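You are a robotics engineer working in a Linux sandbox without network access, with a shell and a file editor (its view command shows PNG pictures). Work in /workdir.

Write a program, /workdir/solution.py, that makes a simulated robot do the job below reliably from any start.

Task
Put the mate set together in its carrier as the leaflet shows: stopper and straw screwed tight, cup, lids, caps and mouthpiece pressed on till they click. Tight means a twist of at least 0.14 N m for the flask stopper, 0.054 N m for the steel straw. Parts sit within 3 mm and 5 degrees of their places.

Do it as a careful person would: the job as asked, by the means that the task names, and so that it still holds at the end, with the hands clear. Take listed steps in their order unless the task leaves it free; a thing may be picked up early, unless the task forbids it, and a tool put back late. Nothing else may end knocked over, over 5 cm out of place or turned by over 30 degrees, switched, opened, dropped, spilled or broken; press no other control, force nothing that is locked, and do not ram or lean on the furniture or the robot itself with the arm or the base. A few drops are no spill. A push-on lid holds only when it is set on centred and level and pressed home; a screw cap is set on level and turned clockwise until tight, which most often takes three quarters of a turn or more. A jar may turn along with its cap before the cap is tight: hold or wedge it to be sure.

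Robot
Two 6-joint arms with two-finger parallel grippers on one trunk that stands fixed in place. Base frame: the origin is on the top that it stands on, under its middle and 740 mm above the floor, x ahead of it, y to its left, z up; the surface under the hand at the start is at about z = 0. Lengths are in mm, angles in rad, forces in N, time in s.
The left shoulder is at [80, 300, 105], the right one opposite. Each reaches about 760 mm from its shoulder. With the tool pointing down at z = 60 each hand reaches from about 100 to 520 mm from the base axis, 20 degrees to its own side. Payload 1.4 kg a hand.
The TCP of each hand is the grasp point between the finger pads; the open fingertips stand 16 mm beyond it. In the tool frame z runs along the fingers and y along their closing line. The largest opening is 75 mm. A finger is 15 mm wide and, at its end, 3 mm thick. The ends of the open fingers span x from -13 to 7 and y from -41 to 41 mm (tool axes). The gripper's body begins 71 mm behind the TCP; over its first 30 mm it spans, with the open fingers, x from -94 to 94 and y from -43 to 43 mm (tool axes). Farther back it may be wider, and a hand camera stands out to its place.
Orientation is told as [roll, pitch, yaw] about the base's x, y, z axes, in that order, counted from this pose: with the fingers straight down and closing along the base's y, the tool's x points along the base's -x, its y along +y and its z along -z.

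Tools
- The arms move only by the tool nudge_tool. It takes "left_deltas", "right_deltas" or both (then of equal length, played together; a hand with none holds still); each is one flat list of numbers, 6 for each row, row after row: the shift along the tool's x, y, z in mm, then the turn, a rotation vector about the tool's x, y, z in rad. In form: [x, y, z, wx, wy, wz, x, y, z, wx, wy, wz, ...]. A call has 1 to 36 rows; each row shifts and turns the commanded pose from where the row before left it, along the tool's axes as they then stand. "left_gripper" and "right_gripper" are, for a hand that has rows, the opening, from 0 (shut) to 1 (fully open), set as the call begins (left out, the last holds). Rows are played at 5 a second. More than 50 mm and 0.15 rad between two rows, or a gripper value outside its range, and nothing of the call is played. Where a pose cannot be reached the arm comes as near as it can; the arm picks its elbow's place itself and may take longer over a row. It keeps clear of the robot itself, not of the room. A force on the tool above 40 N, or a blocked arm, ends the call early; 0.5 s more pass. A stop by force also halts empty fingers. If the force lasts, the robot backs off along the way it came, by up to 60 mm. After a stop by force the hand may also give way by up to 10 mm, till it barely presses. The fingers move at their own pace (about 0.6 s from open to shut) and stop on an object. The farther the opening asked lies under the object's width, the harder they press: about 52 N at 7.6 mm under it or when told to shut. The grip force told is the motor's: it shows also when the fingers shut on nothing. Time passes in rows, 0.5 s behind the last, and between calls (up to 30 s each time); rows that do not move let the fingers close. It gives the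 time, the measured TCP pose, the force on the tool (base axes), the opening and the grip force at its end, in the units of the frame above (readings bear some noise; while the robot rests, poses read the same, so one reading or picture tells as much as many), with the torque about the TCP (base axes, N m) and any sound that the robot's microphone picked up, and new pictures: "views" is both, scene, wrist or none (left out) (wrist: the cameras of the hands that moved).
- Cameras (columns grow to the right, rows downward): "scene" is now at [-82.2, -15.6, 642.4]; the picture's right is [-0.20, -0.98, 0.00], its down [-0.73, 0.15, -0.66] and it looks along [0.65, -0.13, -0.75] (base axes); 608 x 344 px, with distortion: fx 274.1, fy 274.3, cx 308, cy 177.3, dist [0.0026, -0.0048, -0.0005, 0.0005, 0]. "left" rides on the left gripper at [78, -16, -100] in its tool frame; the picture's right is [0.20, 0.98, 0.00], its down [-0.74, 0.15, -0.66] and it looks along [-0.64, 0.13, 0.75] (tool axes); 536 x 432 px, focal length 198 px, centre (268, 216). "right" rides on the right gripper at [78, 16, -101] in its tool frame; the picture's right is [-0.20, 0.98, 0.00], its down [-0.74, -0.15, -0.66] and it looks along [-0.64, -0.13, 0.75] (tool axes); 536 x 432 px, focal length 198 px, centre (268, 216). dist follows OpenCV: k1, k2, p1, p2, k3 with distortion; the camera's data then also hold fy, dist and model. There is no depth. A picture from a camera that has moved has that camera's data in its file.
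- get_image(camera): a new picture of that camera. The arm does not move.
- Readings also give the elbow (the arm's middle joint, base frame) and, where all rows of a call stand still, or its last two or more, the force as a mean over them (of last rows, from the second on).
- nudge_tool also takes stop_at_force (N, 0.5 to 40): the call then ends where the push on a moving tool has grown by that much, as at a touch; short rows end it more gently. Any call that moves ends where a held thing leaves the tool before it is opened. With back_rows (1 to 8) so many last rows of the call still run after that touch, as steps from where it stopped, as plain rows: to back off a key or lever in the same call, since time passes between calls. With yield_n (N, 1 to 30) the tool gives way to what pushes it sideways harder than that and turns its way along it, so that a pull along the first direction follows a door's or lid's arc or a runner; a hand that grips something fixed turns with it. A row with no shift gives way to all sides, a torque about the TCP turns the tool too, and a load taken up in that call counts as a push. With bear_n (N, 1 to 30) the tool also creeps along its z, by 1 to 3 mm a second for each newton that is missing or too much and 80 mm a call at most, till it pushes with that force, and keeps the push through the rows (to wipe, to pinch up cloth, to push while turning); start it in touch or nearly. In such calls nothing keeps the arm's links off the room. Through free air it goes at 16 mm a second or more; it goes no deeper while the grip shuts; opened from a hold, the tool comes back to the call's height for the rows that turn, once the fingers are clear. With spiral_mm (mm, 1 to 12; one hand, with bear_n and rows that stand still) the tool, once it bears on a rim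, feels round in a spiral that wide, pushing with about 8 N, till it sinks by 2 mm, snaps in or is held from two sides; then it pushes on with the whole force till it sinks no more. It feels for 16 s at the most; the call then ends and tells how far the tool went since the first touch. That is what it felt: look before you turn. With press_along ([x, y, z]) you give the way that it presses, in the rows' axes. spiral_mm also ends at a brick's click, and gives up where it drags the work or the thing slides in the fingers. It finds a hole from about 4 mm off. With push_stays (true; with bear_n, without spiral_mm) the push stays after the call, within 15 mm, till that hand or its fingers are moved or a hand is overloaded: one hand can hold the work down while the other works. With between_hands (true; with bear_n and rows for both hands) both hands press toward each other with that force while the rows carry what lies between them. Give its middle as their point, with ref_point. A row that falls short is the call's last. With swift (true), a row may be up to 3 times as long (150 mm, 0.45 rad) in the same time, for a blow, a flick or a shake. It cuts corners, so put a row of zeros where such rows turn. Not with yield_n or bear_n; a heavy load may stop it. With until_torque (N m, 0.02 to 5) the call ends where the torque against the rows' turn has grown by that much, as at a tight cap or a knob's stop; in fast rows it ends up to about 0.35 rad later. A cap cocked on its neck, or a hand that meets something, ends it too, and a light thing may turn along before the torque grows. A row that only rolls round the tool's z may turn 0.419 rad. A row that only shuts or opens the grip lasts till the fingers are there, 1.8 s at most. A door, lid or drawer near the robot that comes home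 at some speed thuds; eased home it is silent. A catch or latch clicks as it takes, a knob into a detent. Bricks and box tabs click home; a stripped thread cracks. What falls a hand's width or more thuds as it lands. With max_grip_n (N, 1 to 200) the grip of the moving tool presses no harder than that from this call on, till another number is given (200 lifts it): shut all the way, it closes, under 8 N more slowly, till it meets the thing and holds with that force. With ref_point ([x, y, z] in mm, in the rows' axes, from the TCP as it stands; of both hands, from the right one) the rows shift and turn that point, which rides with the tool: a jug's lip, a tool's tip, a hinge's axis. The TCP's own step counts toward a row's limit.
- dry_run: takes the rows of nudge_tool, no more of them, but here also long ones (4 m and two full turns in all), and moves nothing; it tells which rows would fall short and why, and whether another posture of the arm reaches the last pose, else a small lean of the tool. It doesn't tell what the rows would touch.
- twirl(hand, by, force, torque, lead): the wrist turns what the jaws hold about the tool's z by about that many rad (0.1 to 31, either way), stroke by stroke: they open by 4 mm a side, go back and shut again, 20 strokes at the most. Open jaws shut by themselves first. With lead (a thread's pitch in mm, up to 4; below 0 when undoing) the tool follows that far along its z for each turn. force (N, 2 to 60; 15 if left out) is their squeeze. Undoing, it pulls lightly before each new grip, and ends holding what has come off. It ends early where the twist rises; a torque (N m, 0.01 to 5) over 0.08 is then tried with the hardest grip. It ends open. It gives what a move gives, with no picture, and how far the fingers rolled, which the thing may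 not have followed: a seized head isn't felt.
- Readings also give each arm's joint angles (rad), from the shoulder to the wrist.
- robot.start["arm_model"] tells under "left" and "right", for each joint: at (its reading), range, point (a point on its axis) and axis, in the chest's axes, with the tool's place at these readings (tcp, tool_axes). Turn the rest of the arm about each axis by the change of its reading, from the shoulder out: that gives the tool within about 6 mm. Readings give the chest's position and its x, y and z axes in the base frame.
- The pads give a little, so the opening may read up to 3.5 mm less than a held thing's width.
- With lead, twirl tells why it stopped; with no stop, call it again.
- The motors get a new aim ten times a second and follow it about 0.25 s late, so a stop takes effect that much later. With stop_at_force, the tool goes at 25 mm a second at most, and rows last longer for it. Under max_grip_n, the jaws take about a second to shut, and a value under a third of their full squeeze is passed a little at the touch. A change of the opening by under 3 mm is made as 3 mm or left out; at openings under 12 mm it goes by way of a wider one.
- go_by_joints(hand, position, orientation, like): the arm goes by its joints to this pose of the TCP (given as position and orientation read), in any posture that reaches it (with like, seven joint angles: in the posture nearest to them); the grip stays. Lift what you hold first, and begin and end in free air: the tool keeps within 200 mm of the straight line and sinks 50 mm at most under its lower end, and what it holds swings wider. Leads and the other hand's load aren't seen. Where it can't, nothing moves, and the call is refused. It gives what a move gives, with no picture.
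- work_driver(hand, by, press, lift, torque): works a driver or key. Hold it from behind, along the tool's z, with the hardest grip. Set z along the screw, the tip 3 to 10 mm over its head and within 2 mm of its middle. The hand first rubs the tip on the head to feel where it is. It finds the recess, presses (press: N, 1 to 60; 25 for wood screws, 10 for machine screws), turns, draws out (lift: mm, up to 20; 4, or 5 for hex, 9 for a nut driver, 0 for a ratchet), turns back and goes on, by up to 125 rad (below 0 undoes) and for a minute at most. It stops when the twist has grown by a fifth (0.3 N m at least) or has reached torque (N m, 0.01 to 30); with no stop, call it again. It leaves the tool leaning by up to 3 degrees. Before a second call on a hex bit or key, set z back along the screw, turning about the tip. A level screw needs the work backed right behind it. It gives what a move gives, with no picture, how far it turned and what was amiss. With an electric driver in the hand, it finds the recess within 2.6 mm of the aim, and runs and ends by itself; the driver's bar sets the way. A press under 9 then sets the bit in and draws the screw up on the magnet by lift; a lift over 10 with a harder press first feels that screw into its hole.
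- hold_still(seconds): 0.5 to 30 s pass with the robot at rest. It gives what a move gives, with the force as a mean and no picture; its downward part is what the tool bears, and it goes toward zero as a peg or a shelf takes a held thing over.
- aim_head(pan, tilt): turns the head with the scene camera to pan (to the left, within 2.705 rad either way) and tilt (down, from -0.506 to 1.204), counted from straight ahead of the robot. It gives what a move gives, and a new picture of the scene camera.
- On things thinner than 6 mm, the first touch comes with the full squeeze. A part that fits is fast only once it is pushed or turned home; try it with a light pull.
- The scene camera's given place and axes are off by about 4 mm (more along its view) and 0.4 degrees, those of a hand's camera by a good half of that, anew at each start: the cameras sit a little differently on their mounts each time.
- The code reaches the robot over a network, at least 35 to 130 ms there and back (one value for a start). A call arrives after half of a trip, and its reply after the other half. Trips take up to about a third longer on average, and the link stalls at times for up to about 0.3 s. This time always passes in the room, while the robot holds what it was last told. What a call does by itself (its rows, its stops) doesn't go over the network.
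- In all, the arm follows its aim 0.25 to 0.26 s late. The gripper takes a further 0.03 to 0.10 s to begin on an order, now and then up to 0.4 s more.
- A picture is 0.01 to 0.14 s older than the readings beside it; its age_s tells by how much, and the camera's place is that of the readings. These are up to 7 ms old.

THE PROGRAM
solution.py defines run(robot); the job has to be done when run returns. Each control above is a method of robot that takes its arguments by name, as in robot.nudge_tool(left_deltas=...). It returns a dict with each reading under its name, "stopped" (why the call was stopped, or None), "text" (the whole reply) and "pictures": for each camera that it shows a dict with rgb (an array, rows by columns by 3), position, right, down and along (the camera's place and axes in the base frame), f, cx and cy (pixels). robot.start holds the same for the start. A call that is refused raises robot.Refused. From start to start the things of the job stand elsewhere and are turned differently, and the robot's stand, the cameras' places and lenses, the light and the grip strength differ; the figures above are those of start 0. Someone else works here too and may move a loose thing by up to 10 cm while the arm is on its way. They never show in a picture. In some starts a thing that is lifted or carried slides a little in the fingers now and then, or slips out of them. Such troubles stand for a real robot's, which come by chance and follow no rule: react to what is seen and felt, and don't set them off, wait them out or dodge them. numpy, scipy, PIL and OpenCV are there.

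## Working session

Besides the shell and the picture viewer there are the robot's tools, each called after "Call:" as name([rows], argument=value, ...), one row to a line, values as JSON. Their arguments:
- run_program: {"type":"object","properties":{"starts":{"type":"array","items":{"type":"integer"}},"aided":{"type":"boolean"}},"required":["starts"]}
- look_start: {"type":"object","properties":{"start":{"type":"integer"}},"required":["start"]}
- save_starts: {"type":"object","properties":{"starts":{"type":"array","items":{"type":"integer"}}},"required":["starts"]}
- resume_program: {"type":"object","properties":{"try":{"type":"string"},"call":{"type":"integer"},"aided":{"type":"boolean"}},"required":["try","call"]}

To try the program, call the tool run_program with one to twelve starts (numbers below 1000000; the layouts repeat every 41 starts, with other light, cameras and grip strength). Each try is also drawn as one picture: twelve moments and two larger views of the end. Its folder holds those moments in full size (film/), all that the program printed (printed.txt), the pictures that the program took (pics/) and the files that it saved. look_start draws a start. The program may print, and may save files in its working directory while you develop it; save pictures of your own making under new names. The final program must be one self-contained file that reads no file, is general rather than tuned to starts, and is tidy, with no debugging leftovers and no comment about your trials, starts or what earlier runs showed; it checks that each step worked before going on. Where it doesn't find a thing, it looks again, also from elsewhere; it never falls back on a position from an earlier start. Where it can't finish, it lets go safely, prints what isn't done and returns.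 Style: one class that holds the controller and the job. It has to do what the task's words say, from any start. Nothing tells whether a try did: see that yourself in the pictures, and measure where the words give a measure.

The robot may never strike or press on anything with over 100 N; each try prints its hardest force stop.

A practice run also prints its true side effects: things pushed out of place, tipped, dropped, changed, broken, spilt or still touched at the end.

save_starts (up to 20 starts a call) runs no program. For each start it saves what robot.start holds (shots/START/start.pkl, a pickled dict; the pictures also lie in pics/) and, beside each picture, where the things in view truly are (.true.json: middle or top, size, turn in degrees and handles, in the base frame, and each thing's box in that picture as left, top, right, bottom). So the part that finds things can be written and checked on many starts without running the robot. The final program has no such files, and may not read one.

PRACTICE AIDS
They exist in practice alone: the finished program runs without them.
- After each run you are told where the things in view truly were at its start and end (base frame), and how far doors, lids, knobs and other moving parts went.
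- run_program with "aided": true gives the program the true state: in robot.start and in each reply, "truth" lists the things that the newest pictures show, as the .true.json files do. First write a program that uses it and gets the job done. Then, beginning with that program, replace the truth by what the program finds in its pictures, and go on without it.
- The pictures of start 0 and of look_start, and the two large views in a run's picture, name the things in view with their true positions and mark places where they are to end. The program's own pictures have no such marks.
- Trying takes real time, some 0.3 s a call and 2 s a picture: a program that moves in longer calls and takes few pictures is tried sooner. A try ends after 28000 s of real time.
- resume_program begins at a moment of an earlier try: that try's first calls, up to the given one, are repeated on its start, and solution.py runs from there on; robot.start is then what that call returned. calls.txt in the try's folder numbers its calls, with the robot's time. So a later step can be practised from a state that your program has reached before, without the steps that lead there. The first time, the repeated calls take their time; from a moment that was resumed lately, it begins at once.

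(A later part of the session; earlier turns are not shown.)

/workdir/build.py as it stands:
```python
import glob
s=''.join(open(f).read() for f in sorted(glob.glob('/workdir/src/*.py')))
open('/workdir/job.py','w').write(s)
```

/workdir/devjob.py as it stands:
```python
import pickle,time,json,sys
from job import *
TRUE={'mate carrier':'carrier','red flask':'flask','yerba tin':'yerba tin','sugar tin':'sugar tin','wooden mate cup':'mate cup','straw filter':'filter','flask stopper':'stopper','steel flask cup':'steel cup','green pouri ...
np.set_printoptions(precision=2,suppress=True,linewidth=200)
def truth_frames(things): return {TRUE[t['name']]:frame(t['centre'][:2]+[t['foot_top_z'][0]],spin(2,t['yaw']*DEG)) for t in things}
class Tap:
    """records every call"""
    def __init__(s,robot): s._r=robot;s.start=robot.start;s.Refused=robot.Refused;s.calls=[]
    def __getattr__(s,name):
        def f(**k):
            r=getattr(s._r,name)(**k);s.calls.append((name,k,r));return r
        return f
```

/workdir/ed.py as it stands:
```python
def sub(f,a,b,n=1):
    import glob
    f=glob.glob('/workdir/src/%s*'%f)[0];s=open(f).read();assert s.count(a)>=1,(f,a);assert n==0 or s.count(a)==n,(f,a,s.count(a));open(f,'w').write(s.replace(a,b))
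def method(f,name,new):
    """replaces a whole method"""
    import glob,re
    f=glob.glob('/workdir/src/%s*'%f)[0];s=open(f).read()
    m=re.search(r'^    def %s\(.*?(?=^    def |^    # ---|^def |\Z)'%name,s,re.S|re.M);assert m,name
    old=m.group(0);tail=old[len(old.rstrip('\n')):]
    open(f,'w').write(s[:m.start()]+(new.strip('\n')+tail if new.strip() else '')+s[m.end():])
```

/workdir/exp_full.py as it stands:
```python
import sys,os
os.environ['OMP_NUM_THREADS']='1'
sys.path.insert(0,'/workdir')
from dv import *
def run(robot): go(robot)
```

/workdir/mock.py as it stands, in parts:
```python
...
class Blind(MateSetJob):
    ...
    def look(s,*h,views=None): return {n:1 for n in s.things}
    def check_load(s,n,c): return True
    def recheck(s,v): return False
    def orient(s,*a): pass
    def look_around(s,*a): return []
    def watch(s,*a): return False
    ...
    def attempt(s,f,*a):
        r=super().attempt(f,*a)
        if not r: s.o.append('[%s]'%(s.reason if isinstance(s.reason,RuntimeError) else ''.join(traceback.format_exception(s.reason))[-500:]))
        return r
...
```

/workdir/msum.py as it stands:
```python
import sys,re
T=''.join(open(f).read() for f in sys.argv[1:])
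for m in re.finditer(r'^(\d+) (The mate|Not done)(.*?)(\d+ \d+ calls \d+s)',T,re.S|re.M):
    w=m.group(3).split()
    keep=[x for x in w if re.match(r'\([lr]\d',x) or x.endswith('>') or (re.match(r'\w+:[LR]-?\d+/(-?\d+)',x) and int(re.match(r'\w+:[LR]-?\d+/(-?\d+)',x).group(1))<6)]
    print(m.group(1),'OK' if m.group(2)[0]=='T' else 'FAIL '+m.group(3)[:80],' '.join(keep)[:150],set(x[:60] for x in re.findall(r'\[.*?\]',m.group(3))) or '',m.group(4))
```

Call:
run_program(starts=[200,201,202,203,204,205], aided=false)

```text
start 200: the program ran to its end; ended at 2114 s after 926 calls; force stops 0; side effects: none; picture: runs/041_start200/film.png
truly, at the start (base frame, mm): mate carrier middle [165.0, 38.0, 37.0], turned 93.0 degrees; red flask middle [129.0, 390.0, 93.0], turned -27.0 degrees; yerba tin middle [513.0, 620.0, 50.0], turned 66.0 degrees; sugar tin middle [449.0, -336.0, 39.0], turned -127.0 degrees; wooden mate cup middle [409.0, 186.0, 44.0], turned -94.0 degrees; straw filter middle [477.0, -24.0, 26.0], turned 126.0 degrees; flask stopper middle [299.0, 98.0, 16.0], turned 81.0 degrees; steel flask cup middle [308.0, 674.0, 27.0], turned 23.0 degrees; green pouring lid middle [351.0, 347.0, 21.0], turned 115.0 degrees; green spout cap middle [459.0, 373.0, 9.0], turned -3.0 degrees; yellow pouring lid middle [450.0, -191.0, 21.0], turned -79.0 degrees; yellow spout cap middle [391.0, 67.0, 9.0], turned 123.0 degrees; steel straw middle [340.0, -121.0, 72.0], turned -111.0 degrees; blue mouthpiece middle [322.0, -167.0, 42.0], turned -111.0 degrees; straw holder middle [340.0, -121.0, 20.0], turned -21.0 degrees; leaflet middle [617.0, 164.0, 133.0], turned -91.0 degrees
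truly, at the end (base frame, mm): mate carrier middle [165.0, 38.0, 37.0], turned 93.0 degrees; red flask middle [171.0, -86.0, 107.0], turned -169.0 degrees; yerba tin middle [167.0, -7.0, 64.0], turned -52.0 degrees; sugar tin middle [164.0, 62.0, 53.0], turned -43.0 degrees; wooden mate cup middle [159.0, 131.0, 58.0], turned 179.0 degrees; straw filter middle [157.0, 185.0, 40.0], turned 93.0 degrees; steel flask cup middle [171.0, -86.0, 198.0], turned -107.0 degrees; green pouring lid middle [167.0, -7.0, 128.0], turned 35.0 degrees; green spout cap middle [167.0, -7.0, 145.0], turned -83.0 degrees; yellow pouring lid middle [164.0, 62.0, 106.0], turned -20.0 degrees; yellow spout cap middle [164.0, 62.0, 123.0], turned 92.0 degrees; steel straw middle [157.0, 185.0, 122.0], turned -46.0 degrees; blue mouthpiece middle [157.0, 184.0, 185.0], turned -59.0 degrees
The mate set is put together.

start 201: the program ran to its end; ended at 2144 s after 961 calls; force stops 0; side effects: none; picture: runs/041_start201/film.png
truly, at the start (base frame, mm): mate carrier middle [223.0, 94.0, 37.0], turned -72.0 degrees; red flask middle [266.0, 436.0, 93.0], turned 99.0 degrees; yerba tin middle [512.0, 510.0, 50.0], turned -178.0 degrees; sugar tin middle [480.0, -428.0, 39.0], turned 135.0 degrees; wooden mate cup middle [256.0, -274.0, 44.0], turned -79.0 degrees; straw filter middle [419.0, 148.0, 26.0], turned 61.0 degrees; flask stopper middle [410.0, 287.0, 16.0], turned 11.0 degrees; steel flask cup middle [509.0, 292.0, 27.0], turned -136.0 degrees; green pouring lid middle [371.0, 526.0, 21.0], turned -104.0 degrees; green spout cap middle [651.0, 387.0, 9.0], turned -171.0 degrees; yellow pouring lid middle [413.0, -243.0, 21.0], turned -132.0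 degrees; yellow spout cap middle [523.0, -144.0, 9.0], turned -44.0 degrees; steel straw middle [407.0, -81.0, 72.0], turned -85.0 degrees; blue mouthpiece middle [412.0, -131.0, 42.0], turned -85.0 degrees; straw holder middle [407.0, -81.0, 20.0], turned 5.0 degrees; leaflet middle [674.0, 23.0, 133.0], turned -91.0 degrees
truly, at the end (base frame, mm): mate carrier middle [223.0, 94.0, 37.0], turned -72.0 degrees; red flask middle [185.0, 212.0, 107.0], turned 27.0 degrees; yerba tin middle [209.0, 138.0, 64.0], turned 133.0 degrees; sugar tin middle [230.0, 71.0, 53.0], turned -143.0 degrees; wooden mate cup middle [250.0, 6.0, 58.0], turned 29.0 degrees; straw filter middle [267.0, -45.0, 40.0], turned 108.0 degrees; steel flask cup middle [185.0, 212.0, 198.0], turned -106.0 degrees; green pouring lid middle [209.0, 138.0, 128.0], turned 173.0 degrees; green spout cap middle [209.0, 138.0, 145.0], turned -172.0 degrees; yellow pouring lid middle [230.0, 71.0, 106.0], turned -64.0 degrees; yellow spout cap middle [230.0, 71.0, 123.0], turned 0.0 degrees; steel straw middle [267.0, -45.0, 122.0], turned -54.0 degrees; blue mouthpiece middle [267.0, -45.0, 185.0], turned -58.0 degrees
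The mate set is put together.

start 202: the program ran to its end; ended at 1822 s after 818 calls; force stops 0; side effects: none; picture: runs/041_start202/film.png
truly, at the start (base frame, mm): mate carrier middle [212.0, 12.0, 37.0], turned 100.0 degrees; red flask middle [512.0, 332.0, 93.0], turned 114.0 degrees; yerba tin middle [302.0, 382.0, 50.0], turned -16.0 degrees; sugar tin middle [232.0, -228.0, 39.0], turned -161.0 degrees; wooden mate cup middle [455.0, -506.0, 44.0], turned 174.0 degrees; flask stopper middle [334.0, 277.0, 16.0], turned 49.0 degrees; steel flask cup middle [553.0, 215.0, 27.0], turned -39.0 degrees; green pouring lid middle [423.0, 89.0, 21.0], turned -160.0 degrees; green spout cap middle [378.0, 400.0, 9.0], turned 85.0 degrees; yellow pouring lid middle [512.0, -91.0, 21.0], turned -78.0 degrees; yellow spout cap middle [413.0, -178.0, 9.0], turned -59.0 degrees; steel straw middle [407.0, -295.0, 72.0], turned -88.0 degrees; blue mouthpiece middle [409.0, -342.0, 42.0], turned -88.0 degrees; straw holder middle [407.0, -292.0, 20.0], turned 2.0 degrees; leaflet middle [664.0, -86.0, 133.0], turned -93.0 degrees
truly, at the end (base frame, mm): mate carrier middle [212.0, 12.0, 37.0], turned 100.0 degrees; red flask middle [232.0, -111.0, 107.0], turned 37.0 degrees; yerba tin middle [219.0, -33.0, 64.0], turned -100.0 degrees; sugar tin middle [208.0, 35.0, 53.0], turned -83.0 degrees; wooden mate cup middle [197.0, 102.0, 58.0], turned -85.0 degrees; straw filter middle [187.0, 155.0, 40.0], turned -80.0 degrees; steel flask cup middle [232.0, -111.0, 198.0], turned -97.0 degrees; green pouring lid middle [219.0, -33.0, 128.0], turned 166.0 degrees; green spout cap middle [219.0, -33.0, 145.0], turned 4.0 degrees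; yellow pouring lid middle [208.0, 35.0, 106.0], turned -35.0 degrees; yellow spout cap middle [208.0, 35.0, 123.0], turned -58.0 degrees; steel straw middle [187.0, 155.0, 122.0], turned 20.0 degrees; blue mouthpiece middle [187.0, 155.0, 185.0], turned 2.0 degrees
The mate set is put together.

start 203: the program ran to its end; ended at 1924 s after 832 calls; force stops 0; side effects: none; picture: runs/041_start203/film.png
truly, at the start (base frame, mm): mate carrier middle [236.0, -34.0, 37.0], turned 89.0 degrees; red flask middle [512.0, 372.0, 93.0], turned -96.0 degrees; yerba tin middle [267.0, 356.0, 50.0], turned 79.0 degrees; sugar tin middle [481.0, -425.0, 39.0], turned 103.0 degrees; wooden mate cup middle [572.0, -426.0, 44.0], turned -99.0 degrees; straw filter middle [395.0, -452.0, 26.0], turned 46.0 degrees; flask stopper middle [342.0, -163.0, 16.0], turned 27.0 degrees; steel flask cup middle [397.0, 70.0, 27.0], turned -176.0 degrees; green pouring lid middle [407.0, 288.0, 21.0], turned -54.0 degrees; green spout cap middle [326.0, -24.0, 9.0], turned 168.0 degrees; yellow pouring lid middle [366.0, -267.0, 21.0], turned -15.0 degrees; yellow spout cap middle [353.0, -358.0, 9.0], turned 177.0 degrees; steel straw middle [305.0, -491.0, 72.0], turned -86.0 degrees; blue mouthpiece middle [308.0, -541.0, 42.0], turned -86.0 degrees; straw holder middle [305.0, -491.0, 20.0], turned 4.0 degrees; leaflet middle [597.0, -146.0, 133.0], turned -93.0 degrees
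truly, at the end (base frame, mm): mate carrier middle [236.0, -34.0, 37.0], turned 89.0 degrees; red flask middle [233.0, -159.0, 107.0], turned -172.0 degrees; yerba tin middle [234.0, -80.0, 64.0], turned -22.0 degrees; sugar tin middle [235.0, -11.0, 53.0], turned 178.0 degrees; wooden mate cup middle [238.0, 59.0, 58.0], turned -79.0 degrees; straw filter middle [238.0, 112.0, 40.0], turned 89.0 degrees; steel flask cup middle [233.0, -159.0, 198.0], turned 164.0 degrees; green pouring lid middle [234.0, -80.0, 128.0], turned -119.0 degrees; green spout cap middle [234.0, -80.0, 145.0], turned -130.0 degrees; yellow pouring lid middle [235.0, -11.0, 106.0], turned 37.0 degrees; yellow spout cap middle [235.0, -11.0, 123.0], turned -114.0 degrees; steel straw middle [238.0, 112.0, 122.0], turned 44.0 degrees; blue mouthpiece middle [238.0, 112.0, 185.0], turned 24.0 degrees
The mate set is put together.

start 204: the program ran to its end; ended at 1933 s after 846 calls; force stops 0; side effects: none; picture: runs/041_start204/film.png
truly, at the start (base frame, mm): mate carrier middle [284.0, -135.0, 37.0], turned -86.0 degrees; red flask middle [454.0, 226.0, 93.0], turned 61.0 degrees; yerba tin middle [273.0, 125.0, 50.0], turned 127.0 degrees; sugar tin middle [550.0, -464.0, 39.0], turned -176.0 degrees; wooden mate cup middle [436.0, -93.0, 44.0], turned -102.0 degrees; straw filter middle [486.0, -464.0, 26.0], turned 169.0 degrees; flask stopper middle [365.0, 232.0, 16.0], turned 138.0 degrees; steel flask cup middle [408.0, 130.0, 27.0], turned -168.0 degrees; green pouring lid middle [376.0, 335.0, 21.0], turned 139.0 degrees; green spout cap middle [442.0, 417.0, 9.0], turned -84.0 degrees; yellow pouring lid middle [453.0, -191.0, 21.0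], turned -102.0 degrees; yellow spout cap middle [427.0, -336.0, 9.0], turned -163.0 degrees; steel straw middle [303.0, -468.0, 72.0], turned -82.0 degrees; blue mouthpiece middle [310.0, -518.0, 42.0], turned -82.0 degrees; straw holder middle [303.0, -468.0, 20.0], turned 8.0 degrees; leaflet middle [667.0, -60.0, 133.0], turned -94.0 degrees
truly, at the end (base frame, mm): mate carrier middle [284.0, -135.0, 37.0], turned -86.0 degrees; red flask middle [276.0, -12.0, 107.0], turned 12.0 degrees; yerba tin middle [282.0, -89.0, 64.0], turned 106.0 degrees; sugar tin middle [286.0, -160.0, 53.0], turned -125.0 degrees; wooden mate cup middle [290.0, -228.0, 58.0], turned -71.0 degrees; straw filter middle [294.0, -281.0, 40.0], turned -89.0 degrees; steel flask cup middle [276.0, -12.0, 198.0], turned -142.0 degrees; green pouring lid middle [282.0, -89.0, 128.0], turned 62.0 degrees; green spout cap middle [282.0, -89.0, 145.0], turned -163.0 degrees; yellow pouring lid middle [286.0, -160.0, 106.0], turned -51.0 degrees; yellow spout cap middle [286.0, -160.0, 123.0], turned -148.0 degrees; steel straw middle [294.0, -281.0, 122.0], turned -31.0 degrees; blue mouthpiece middle [294.0, -281.0, 185.0], turned -37.0 degrees
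The mate set is put together.

start 205: the program ran to its end; ended at 1870 s after 819 calls; force stops 0; side effects: none; picture: runs/041_start205/film.png
truly, at the start (base frame, mm): mate carrier middle [239.0, -145.0, 37.0], turned -82.0 degrees; red flask middle [608.0, 150.0, 93.0], turned -174.0 degrees; yerba tin middle [319.0, 141.0, 50.0], turned -108.0 degrees; sugar tin middle [524.0, -549.0, 39.0], turned 8.0 degrees; wooden mate cup middle [383.0, -258.0, 44.0], turned -99.0 degrees; straw filter middle [364.0, -11.0, 26.0], turned 33.0 degrees; flask stopper middle [505.0, 247.0, 16.0], turned -27.0 degrees; steel flask cup middle [377.0, 55.0, 27.0], turned 104.0 degrees; green pouring lid middle [543.0, 339.0, 21.0], turned -67.0 degrees; green spout cap middle [451.0, 42.0, 9.0], turned -159.0 degrees; yellow pouring lid middle [421.0, -75.0, 21.0], turned 120.0 degrees; yellow spout cap middle [463.0, -324.0, 9.0], turned -69.0 degrees; steel straw middle [353.0, -457.0, 72.0], turned -112.0 degrees; blue mouthpiece middle [334.0, -503.0, 42.0], turned -112.0 degrees; straw holder middle [353.0, -457.0, 20.0], turned -22.0 degrees; leaflet middle [652.0, -155.0, 133.0], turned -92.0 degrees
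truly, at the end (base frame, mm): mate carrier middle [239.0, -145.0, 37.0], turned -82.0 degrees; red flask middle [223.0, -22.0, 107.0], turned 133.0 degrees; yerba tin middle [232.0, -99.0, 64.0], turned -142.0 degrees; sugar tin middle [243.0, -169.0, 53.0], turned 50.0 degrees; wooden mate cup middle [252.0, -236.0, 58.0], turned -42.0 degrees; straw filter middle [259.0, -290.0, 40.0], turned -85.0 degrees; steel flask cup middle [223.0, -22.0, 198.0], turned 105.0 degrees; green pouring lid middle [232.0, -99.0, 128.0], turned -85.0 degrees; green spout cap middle [232.0, -99.0, 145.0], turned -117.0 degrees; yellow pouring lid middle [243.0, -169.0, 106.0], turned 147.0 degrees; yellow spout cap middle [243.0, -169.0, 123.0], turned -30.0 degrees; steel straw middle [259.0, -290.0, 122.0], turned -59.0 degrees; blue mouthpiece middle [259.0, -290.0, 185.0], turned -72.0 degrees
The mate set is put together.
```

View /workdir/runs/041_start201/film.png

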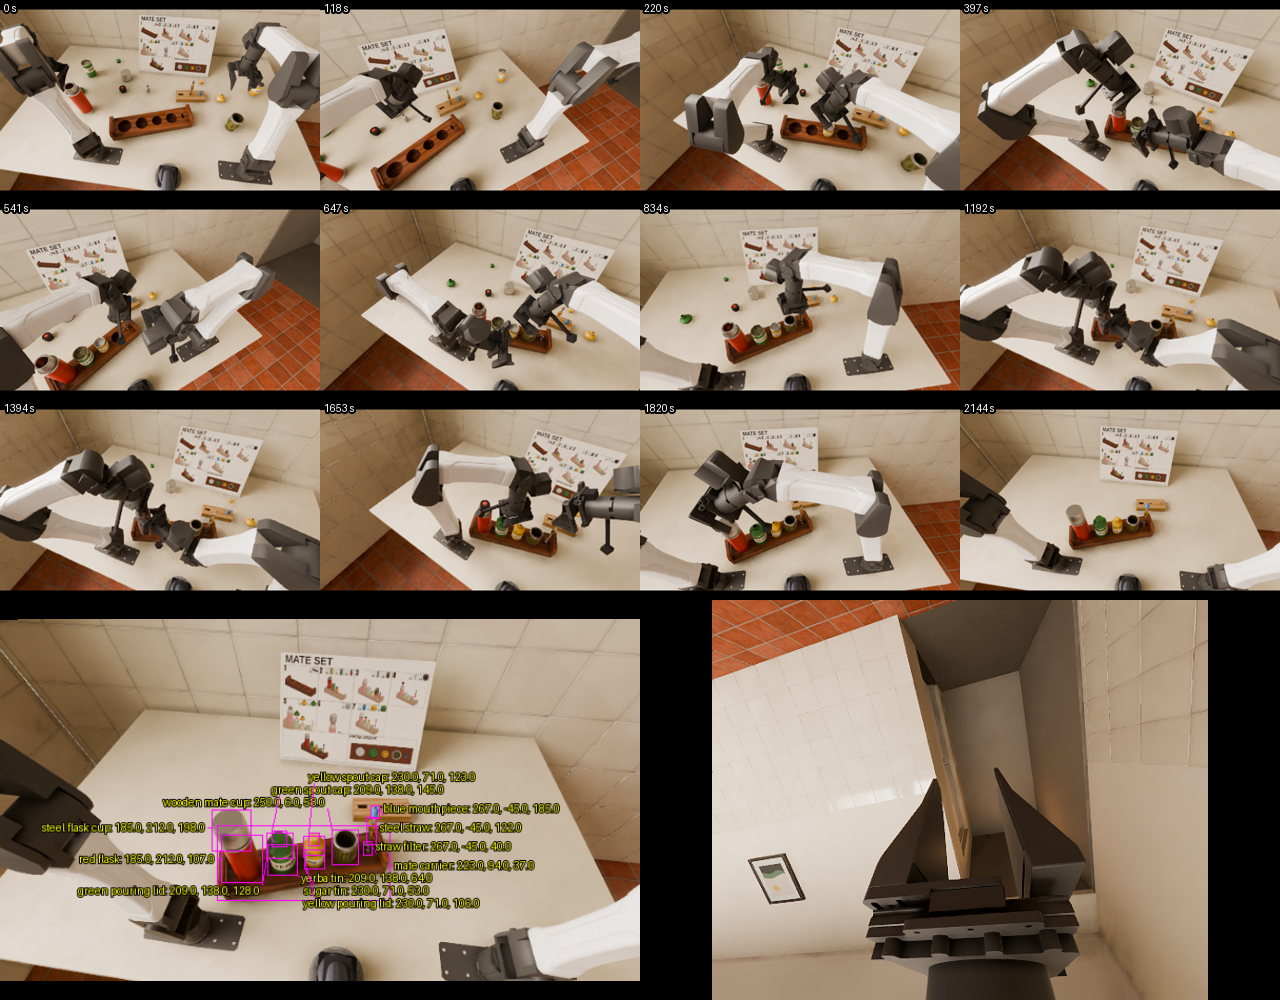

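```bash
cd /workdir; ls runs/041_start200 | head; sed -n '1,3p;400,403p' runs/041_start200/calls.txt | cut -c1-260; wc -l runs/041_start200/calls.txt; grep -n -i -E "thud|drop|slip|left the|crack|stopp" runs/041_start200/calls.txt | head -5 | cut -c1-200
```

```text
calls.txt
film
film.png
pics
printed.txt
solution.py
1 3.0 s nudge_tool
2 5.8 s nudge_tool
3 11.4 s nudge_tool
400 931.4 s nudge_tool
401 939.6 s nudge_tool
402 942.0 s nudge_tool
403 948.8 s nudge_tool
923 runs/041_start200/calls.txt
```

```bash
cd /workdir; python msum.py o1.txt o2.txt | awk '{print $1, $0}' | grep -o -E "^[0-9]+|\([lr][0-9.]+(h|W[0-9]+)\)" | tr '\n' ' '; echo; sed -n 70,140p dv.py | cut -c1-330; ls runs
```

```text
0 (r1.6h) 1 (r1.6h) 2 (r1.2h) 3 (l1.6h) 4 (l1.6h) 5 (r0.6h) 6 (r1.6h) 7 (l1.2h) 8 (r1.8h) 9 (r1.6h) 10 (l1.6h) 11 (r1.6h) 12 (l0.4W24) 13 (r1.4h) 14 (l1.6h) 15 (l1.6h) 16 (l1.2h) 17 (r1.2h) 18 (l1.2h) 19 (r0.8h) 20 (r1.2h) 21 (l1.6h) 22 (l1.6h) 23 (r1.2h) 24 (r1.6h) 25 (r1.6h) 26 (l1.6h) 27 (r1.6h) 28 (r1.0h) 29 (r1.6h) 30 (l0.8h) 31 (l1.6h) 32 (r1.0h) 33 (l1.6h) 34 (r1.0h) 35 (r1.6h) 36 (r1.6h) 37 (l0.8h) 38 (r1.6h) 39 (r1.6h) 40 (r1.6h) 
        e=super().evidence(name,views,t);s.ev.append((round(e),round(np.arccos(t[2,2].clip(-1,1))/DEG),round(bearing_of(t[:3,2])/DEG)));return e
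    def survey(s):
        super().survey();log('survey',s.errors());s.save('survey')
    def assemble(s,name):
        log(s.robot.n,'ASSEMBLE',name)
        try: super().assemble(name)
        except Exception as e:
            log(s.robot.n,'SETBACK',name,':',e,'|',s.errors(),'| missed',s.missed);raise
        s.tell(name,'DONE');s.save(name)
    def plan(s,name):
        t0=time.process_time();leg=super().plan(name)
        if not leg: log('   ',s.robot.n,'plan NONE');return None
        log('   ',s.robot.n,'plan',leg.hand,'merit %.1f'%leg.merit,leg.pick,leg.place,leg.goal.base,'%.1fs'%(time.process_time()-t0));return leg
    def pick(s,name,leg):
        super().pick(name,leg);log('   ',s.robot.n,'picked',s.force(leg.hand),s.yaws(name),'pinch',to_local(s.where(name),to_world(s.where(leg.hand),PINCH*UP)).round(1))
    def line_up(s,name,leg,cameras):
        super().line_up(name,leg,cameras);s.tell(name,'lined up %d cams'%len(cameras))
    def deliver(s,name,leg):
        r=super().deliver(name,leg);s.tell(name,'delivered');return r
    def stand(s,name,t):
        if name in s.things: log('   ',s.robot.n,'relocated',name,'by %.0f'%np.linalg.norm((s.where(name)-t)[:2,3]),s.yaws(name),t[:2,3])
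        super().stand(name,t)
    def stroke(s,hand,axis,start,turn,push,**o):
        r=super().stroke(hand,axis,start,turn,push,**o)
        if not s.quiet: log('   ',s.robot.n,'stroke %.1f push %.0f'%(turn,push),s.force(hand),'z %.1f'%s.where(hand)[2,3],'lean %.1f/%s'%(np.arccos(s.where('straw')[2,2].clip(-1,1))/DEG,s.robot.truth.get('straw',{}).get('tilt')))
        return r
    def slip_spread(s,name,slide,swing):
        return super().slip_spread(name,slide,swing)
    def check_load(s,name,cameras):
        g=np.linalg.inv(s.where(cameras[0]))@s.where(name)
        try: ok=super().check_load(name,cameras)
        except RuntimeError: log('   ',s.robot.n,'LOST',name,s.yaws(name));raise
        d=np.linalg.inv(s.where(cameras[0])@g)@s.where(name);T=s.robot.truth.get(name);t=s.where(name)
        c=to_world(t,[0,0,SHAPES[name].height/2]);e=np.r_[c[:2]-T['centre'][:2],c[2]-np.mean(T['foot_top_z'])]
        lean=np.arccos(np.clip(t[2,2],-1,1))/DEG
        if np.linalg.norm(d[:3,3])>3 or np.linalg.norm(rotation_vector(d[:3,:3]))>.04 or abs(T['tilt']-lean)>2.5: log('   ',s.robot.n,'SLIP?',name,0,'moved',d[:3,3].round(1),'turn %.1f'%(np.linalg.norm(rotation_vector(d[:3,:3]))/DEG),'err',e.round(1),'lean %.1f true %s'%(lean,T['tilt']))
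        if not ok: log('   ',s.robot.n,'unshown',name)
        return ok
    def travel(s,hand,goal,opening=None):
        super().travel(hand,goal,opening)
        with open('sag.txt','a') as f: print(hand,(s.held(hand) or '-').replace(' ','_'),*s.joints[hand].round(4),*(joint_angles(hand,s.aim[hand])-s.joints[hand]).round(4),*(s.where(hand)[:3,3]-goal[:3]).round(1),file=f)
    def press(s,name,leg,cameras=None):
        try: super().press(name,leg,cameras)
        finally: log('   ',s.robot.n,'PRESSED' if name in s.fastened else 'UNPRESSED',name,'push %.0f'%s.push)
    def move(s,hand,t,push=0.0,**o):
        if push: s.push=push
        return super().move(hand,t,push,**o)
    def stage(s,name):
        n=s.robot.n;super().stage(name)
        if s.robot.n>n: log(s.robot.n,'STAGED',name);s.save('stage')
    def straighten(s):
        log('   ',s.robot.n,'STRAIGHT?',s.yaws('straw'));super().straighten();log('   ',s.robot.n,'straight',(s.where('mouthpiece')-s.place_of('mouthpiece'))[:2,3].round(1),s.yaws('straw'))
    def attempt(s,action,*a):
        r=super().attempt(action,*a)
        if not r and not isinstance(s.reason,RuntimeError): log('BUG',''.join(traceback.format_exception(s.reason))[-900:])
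        if not r and action.__name__ not in('assemble','plan'): log(s.robot.n,'FAILED',action.__name__,s.reason)
        return r
    def swing(s,*a,**k):
        s.quiet=True
        try: return super().swing(*a,**k)
        finally: s.quiet=False
    def recover(s):
        super().recover();s.save('recover')
def go(robot,ck=None,f=None):
    J=Dev(robot)
    if ck: J.load(ck);J.survey=lambda:None
    try: (f or Dev.run)(J)
    except Exception: log(traceback.format_exc());print(traceback.format_exc()[-250:])
    log('END',J.errors(),'| left',J.left,'|',' '.join('%s t%s'%(n,t['tilt']) for n,t in J.robot.truth.items() if t['tilt']>1));J.save('end')
def from_view(robot,path):
    J=Dev(robot);d,raw,T=pickle.load(open(path,'rb'));J.__dict__.update(d);J.robot.n=int(path.split('/')[-1][1:5]);J.robot.truth={**T,**J.robot.truth};J.take_reading(J.robot.start);return J
034_start24
034_start53
034_start60
034_start64
034_start77
034_start9
035_start50
035_start54
035_start65
035_start71
035_start78
035_start94
036_start86
036_start88
036_start89
036_start93
036_start96
036_start97
036_start98
036_start99
037_start88
038_start102
038_start103
038_start104
038_start107
038_start108
038_start109
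038_start110
038_start111
039_start103
039_start113
039_start114
039_start115
039_start117
039_start120
039_start121
039_start122
040_start115
041_start200
041_start201
041_start202
041_start203
041_start204
041_start205
```

```bash
cd /workdir; python - <<'EOF'
from ed import *
sub('80','''                return True
            self.attempt(self.recover)
''','''                return True
            print(f"Setback: {self.reason}.")
            self.attempt(self.recover)
''')
EOF
python build.py; python mock.py smoke | cut -c1-120 | tail -2; python mock.py 3 | cut -c1-200; cp exp_full.py solution.py; cat rv.sh; rm -rf runs/034* runs/035*
```

```text
    12 identify flask 1 views [(67, 0, 0), (25, 90, 17), (-1, 90, -71)]  

3 The mate set is put together.
    sti:R5/13 yti:L2/11 ffl:L6/14 ffi:R3/13 mcu:L3/14 sst:R4/13 (r2.0) sst:R6/13 (l1.6h) yli:R4/13 gli:L2/10 scu:L6/8 mmo:R4/13 yca:R2/14 gca:R4/13 266 2618 calls 8s
#!/bin/bash
# rv.sh NNN [pattern]: batch review, repeats collapsed
for d in runs/$1_start*; do echo "== ${d#runs/}"; grep -h -E "${2:-SETBACK|FAILED|STAGED|UNPRESSED|LOST|relocated|STRAIGHT|END|Trace|Error|out of reach:|RIGHT}" $d/log.txt | sed -E 's/^ *//; s/out of reach: (\w+) hand.*\(row [0-9]+: ([^;(]*).*/OOR \1 \2/; s/ \| missed.*//' | awk '{k=$2 $3 $4 $5 $6 $7 $8 $9; if(c[k]++<2) print; else n++} END{if(n) print "(+" n " repeats)"}' | cut -c1-${W:-130} | head -${H:-14}; done
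```

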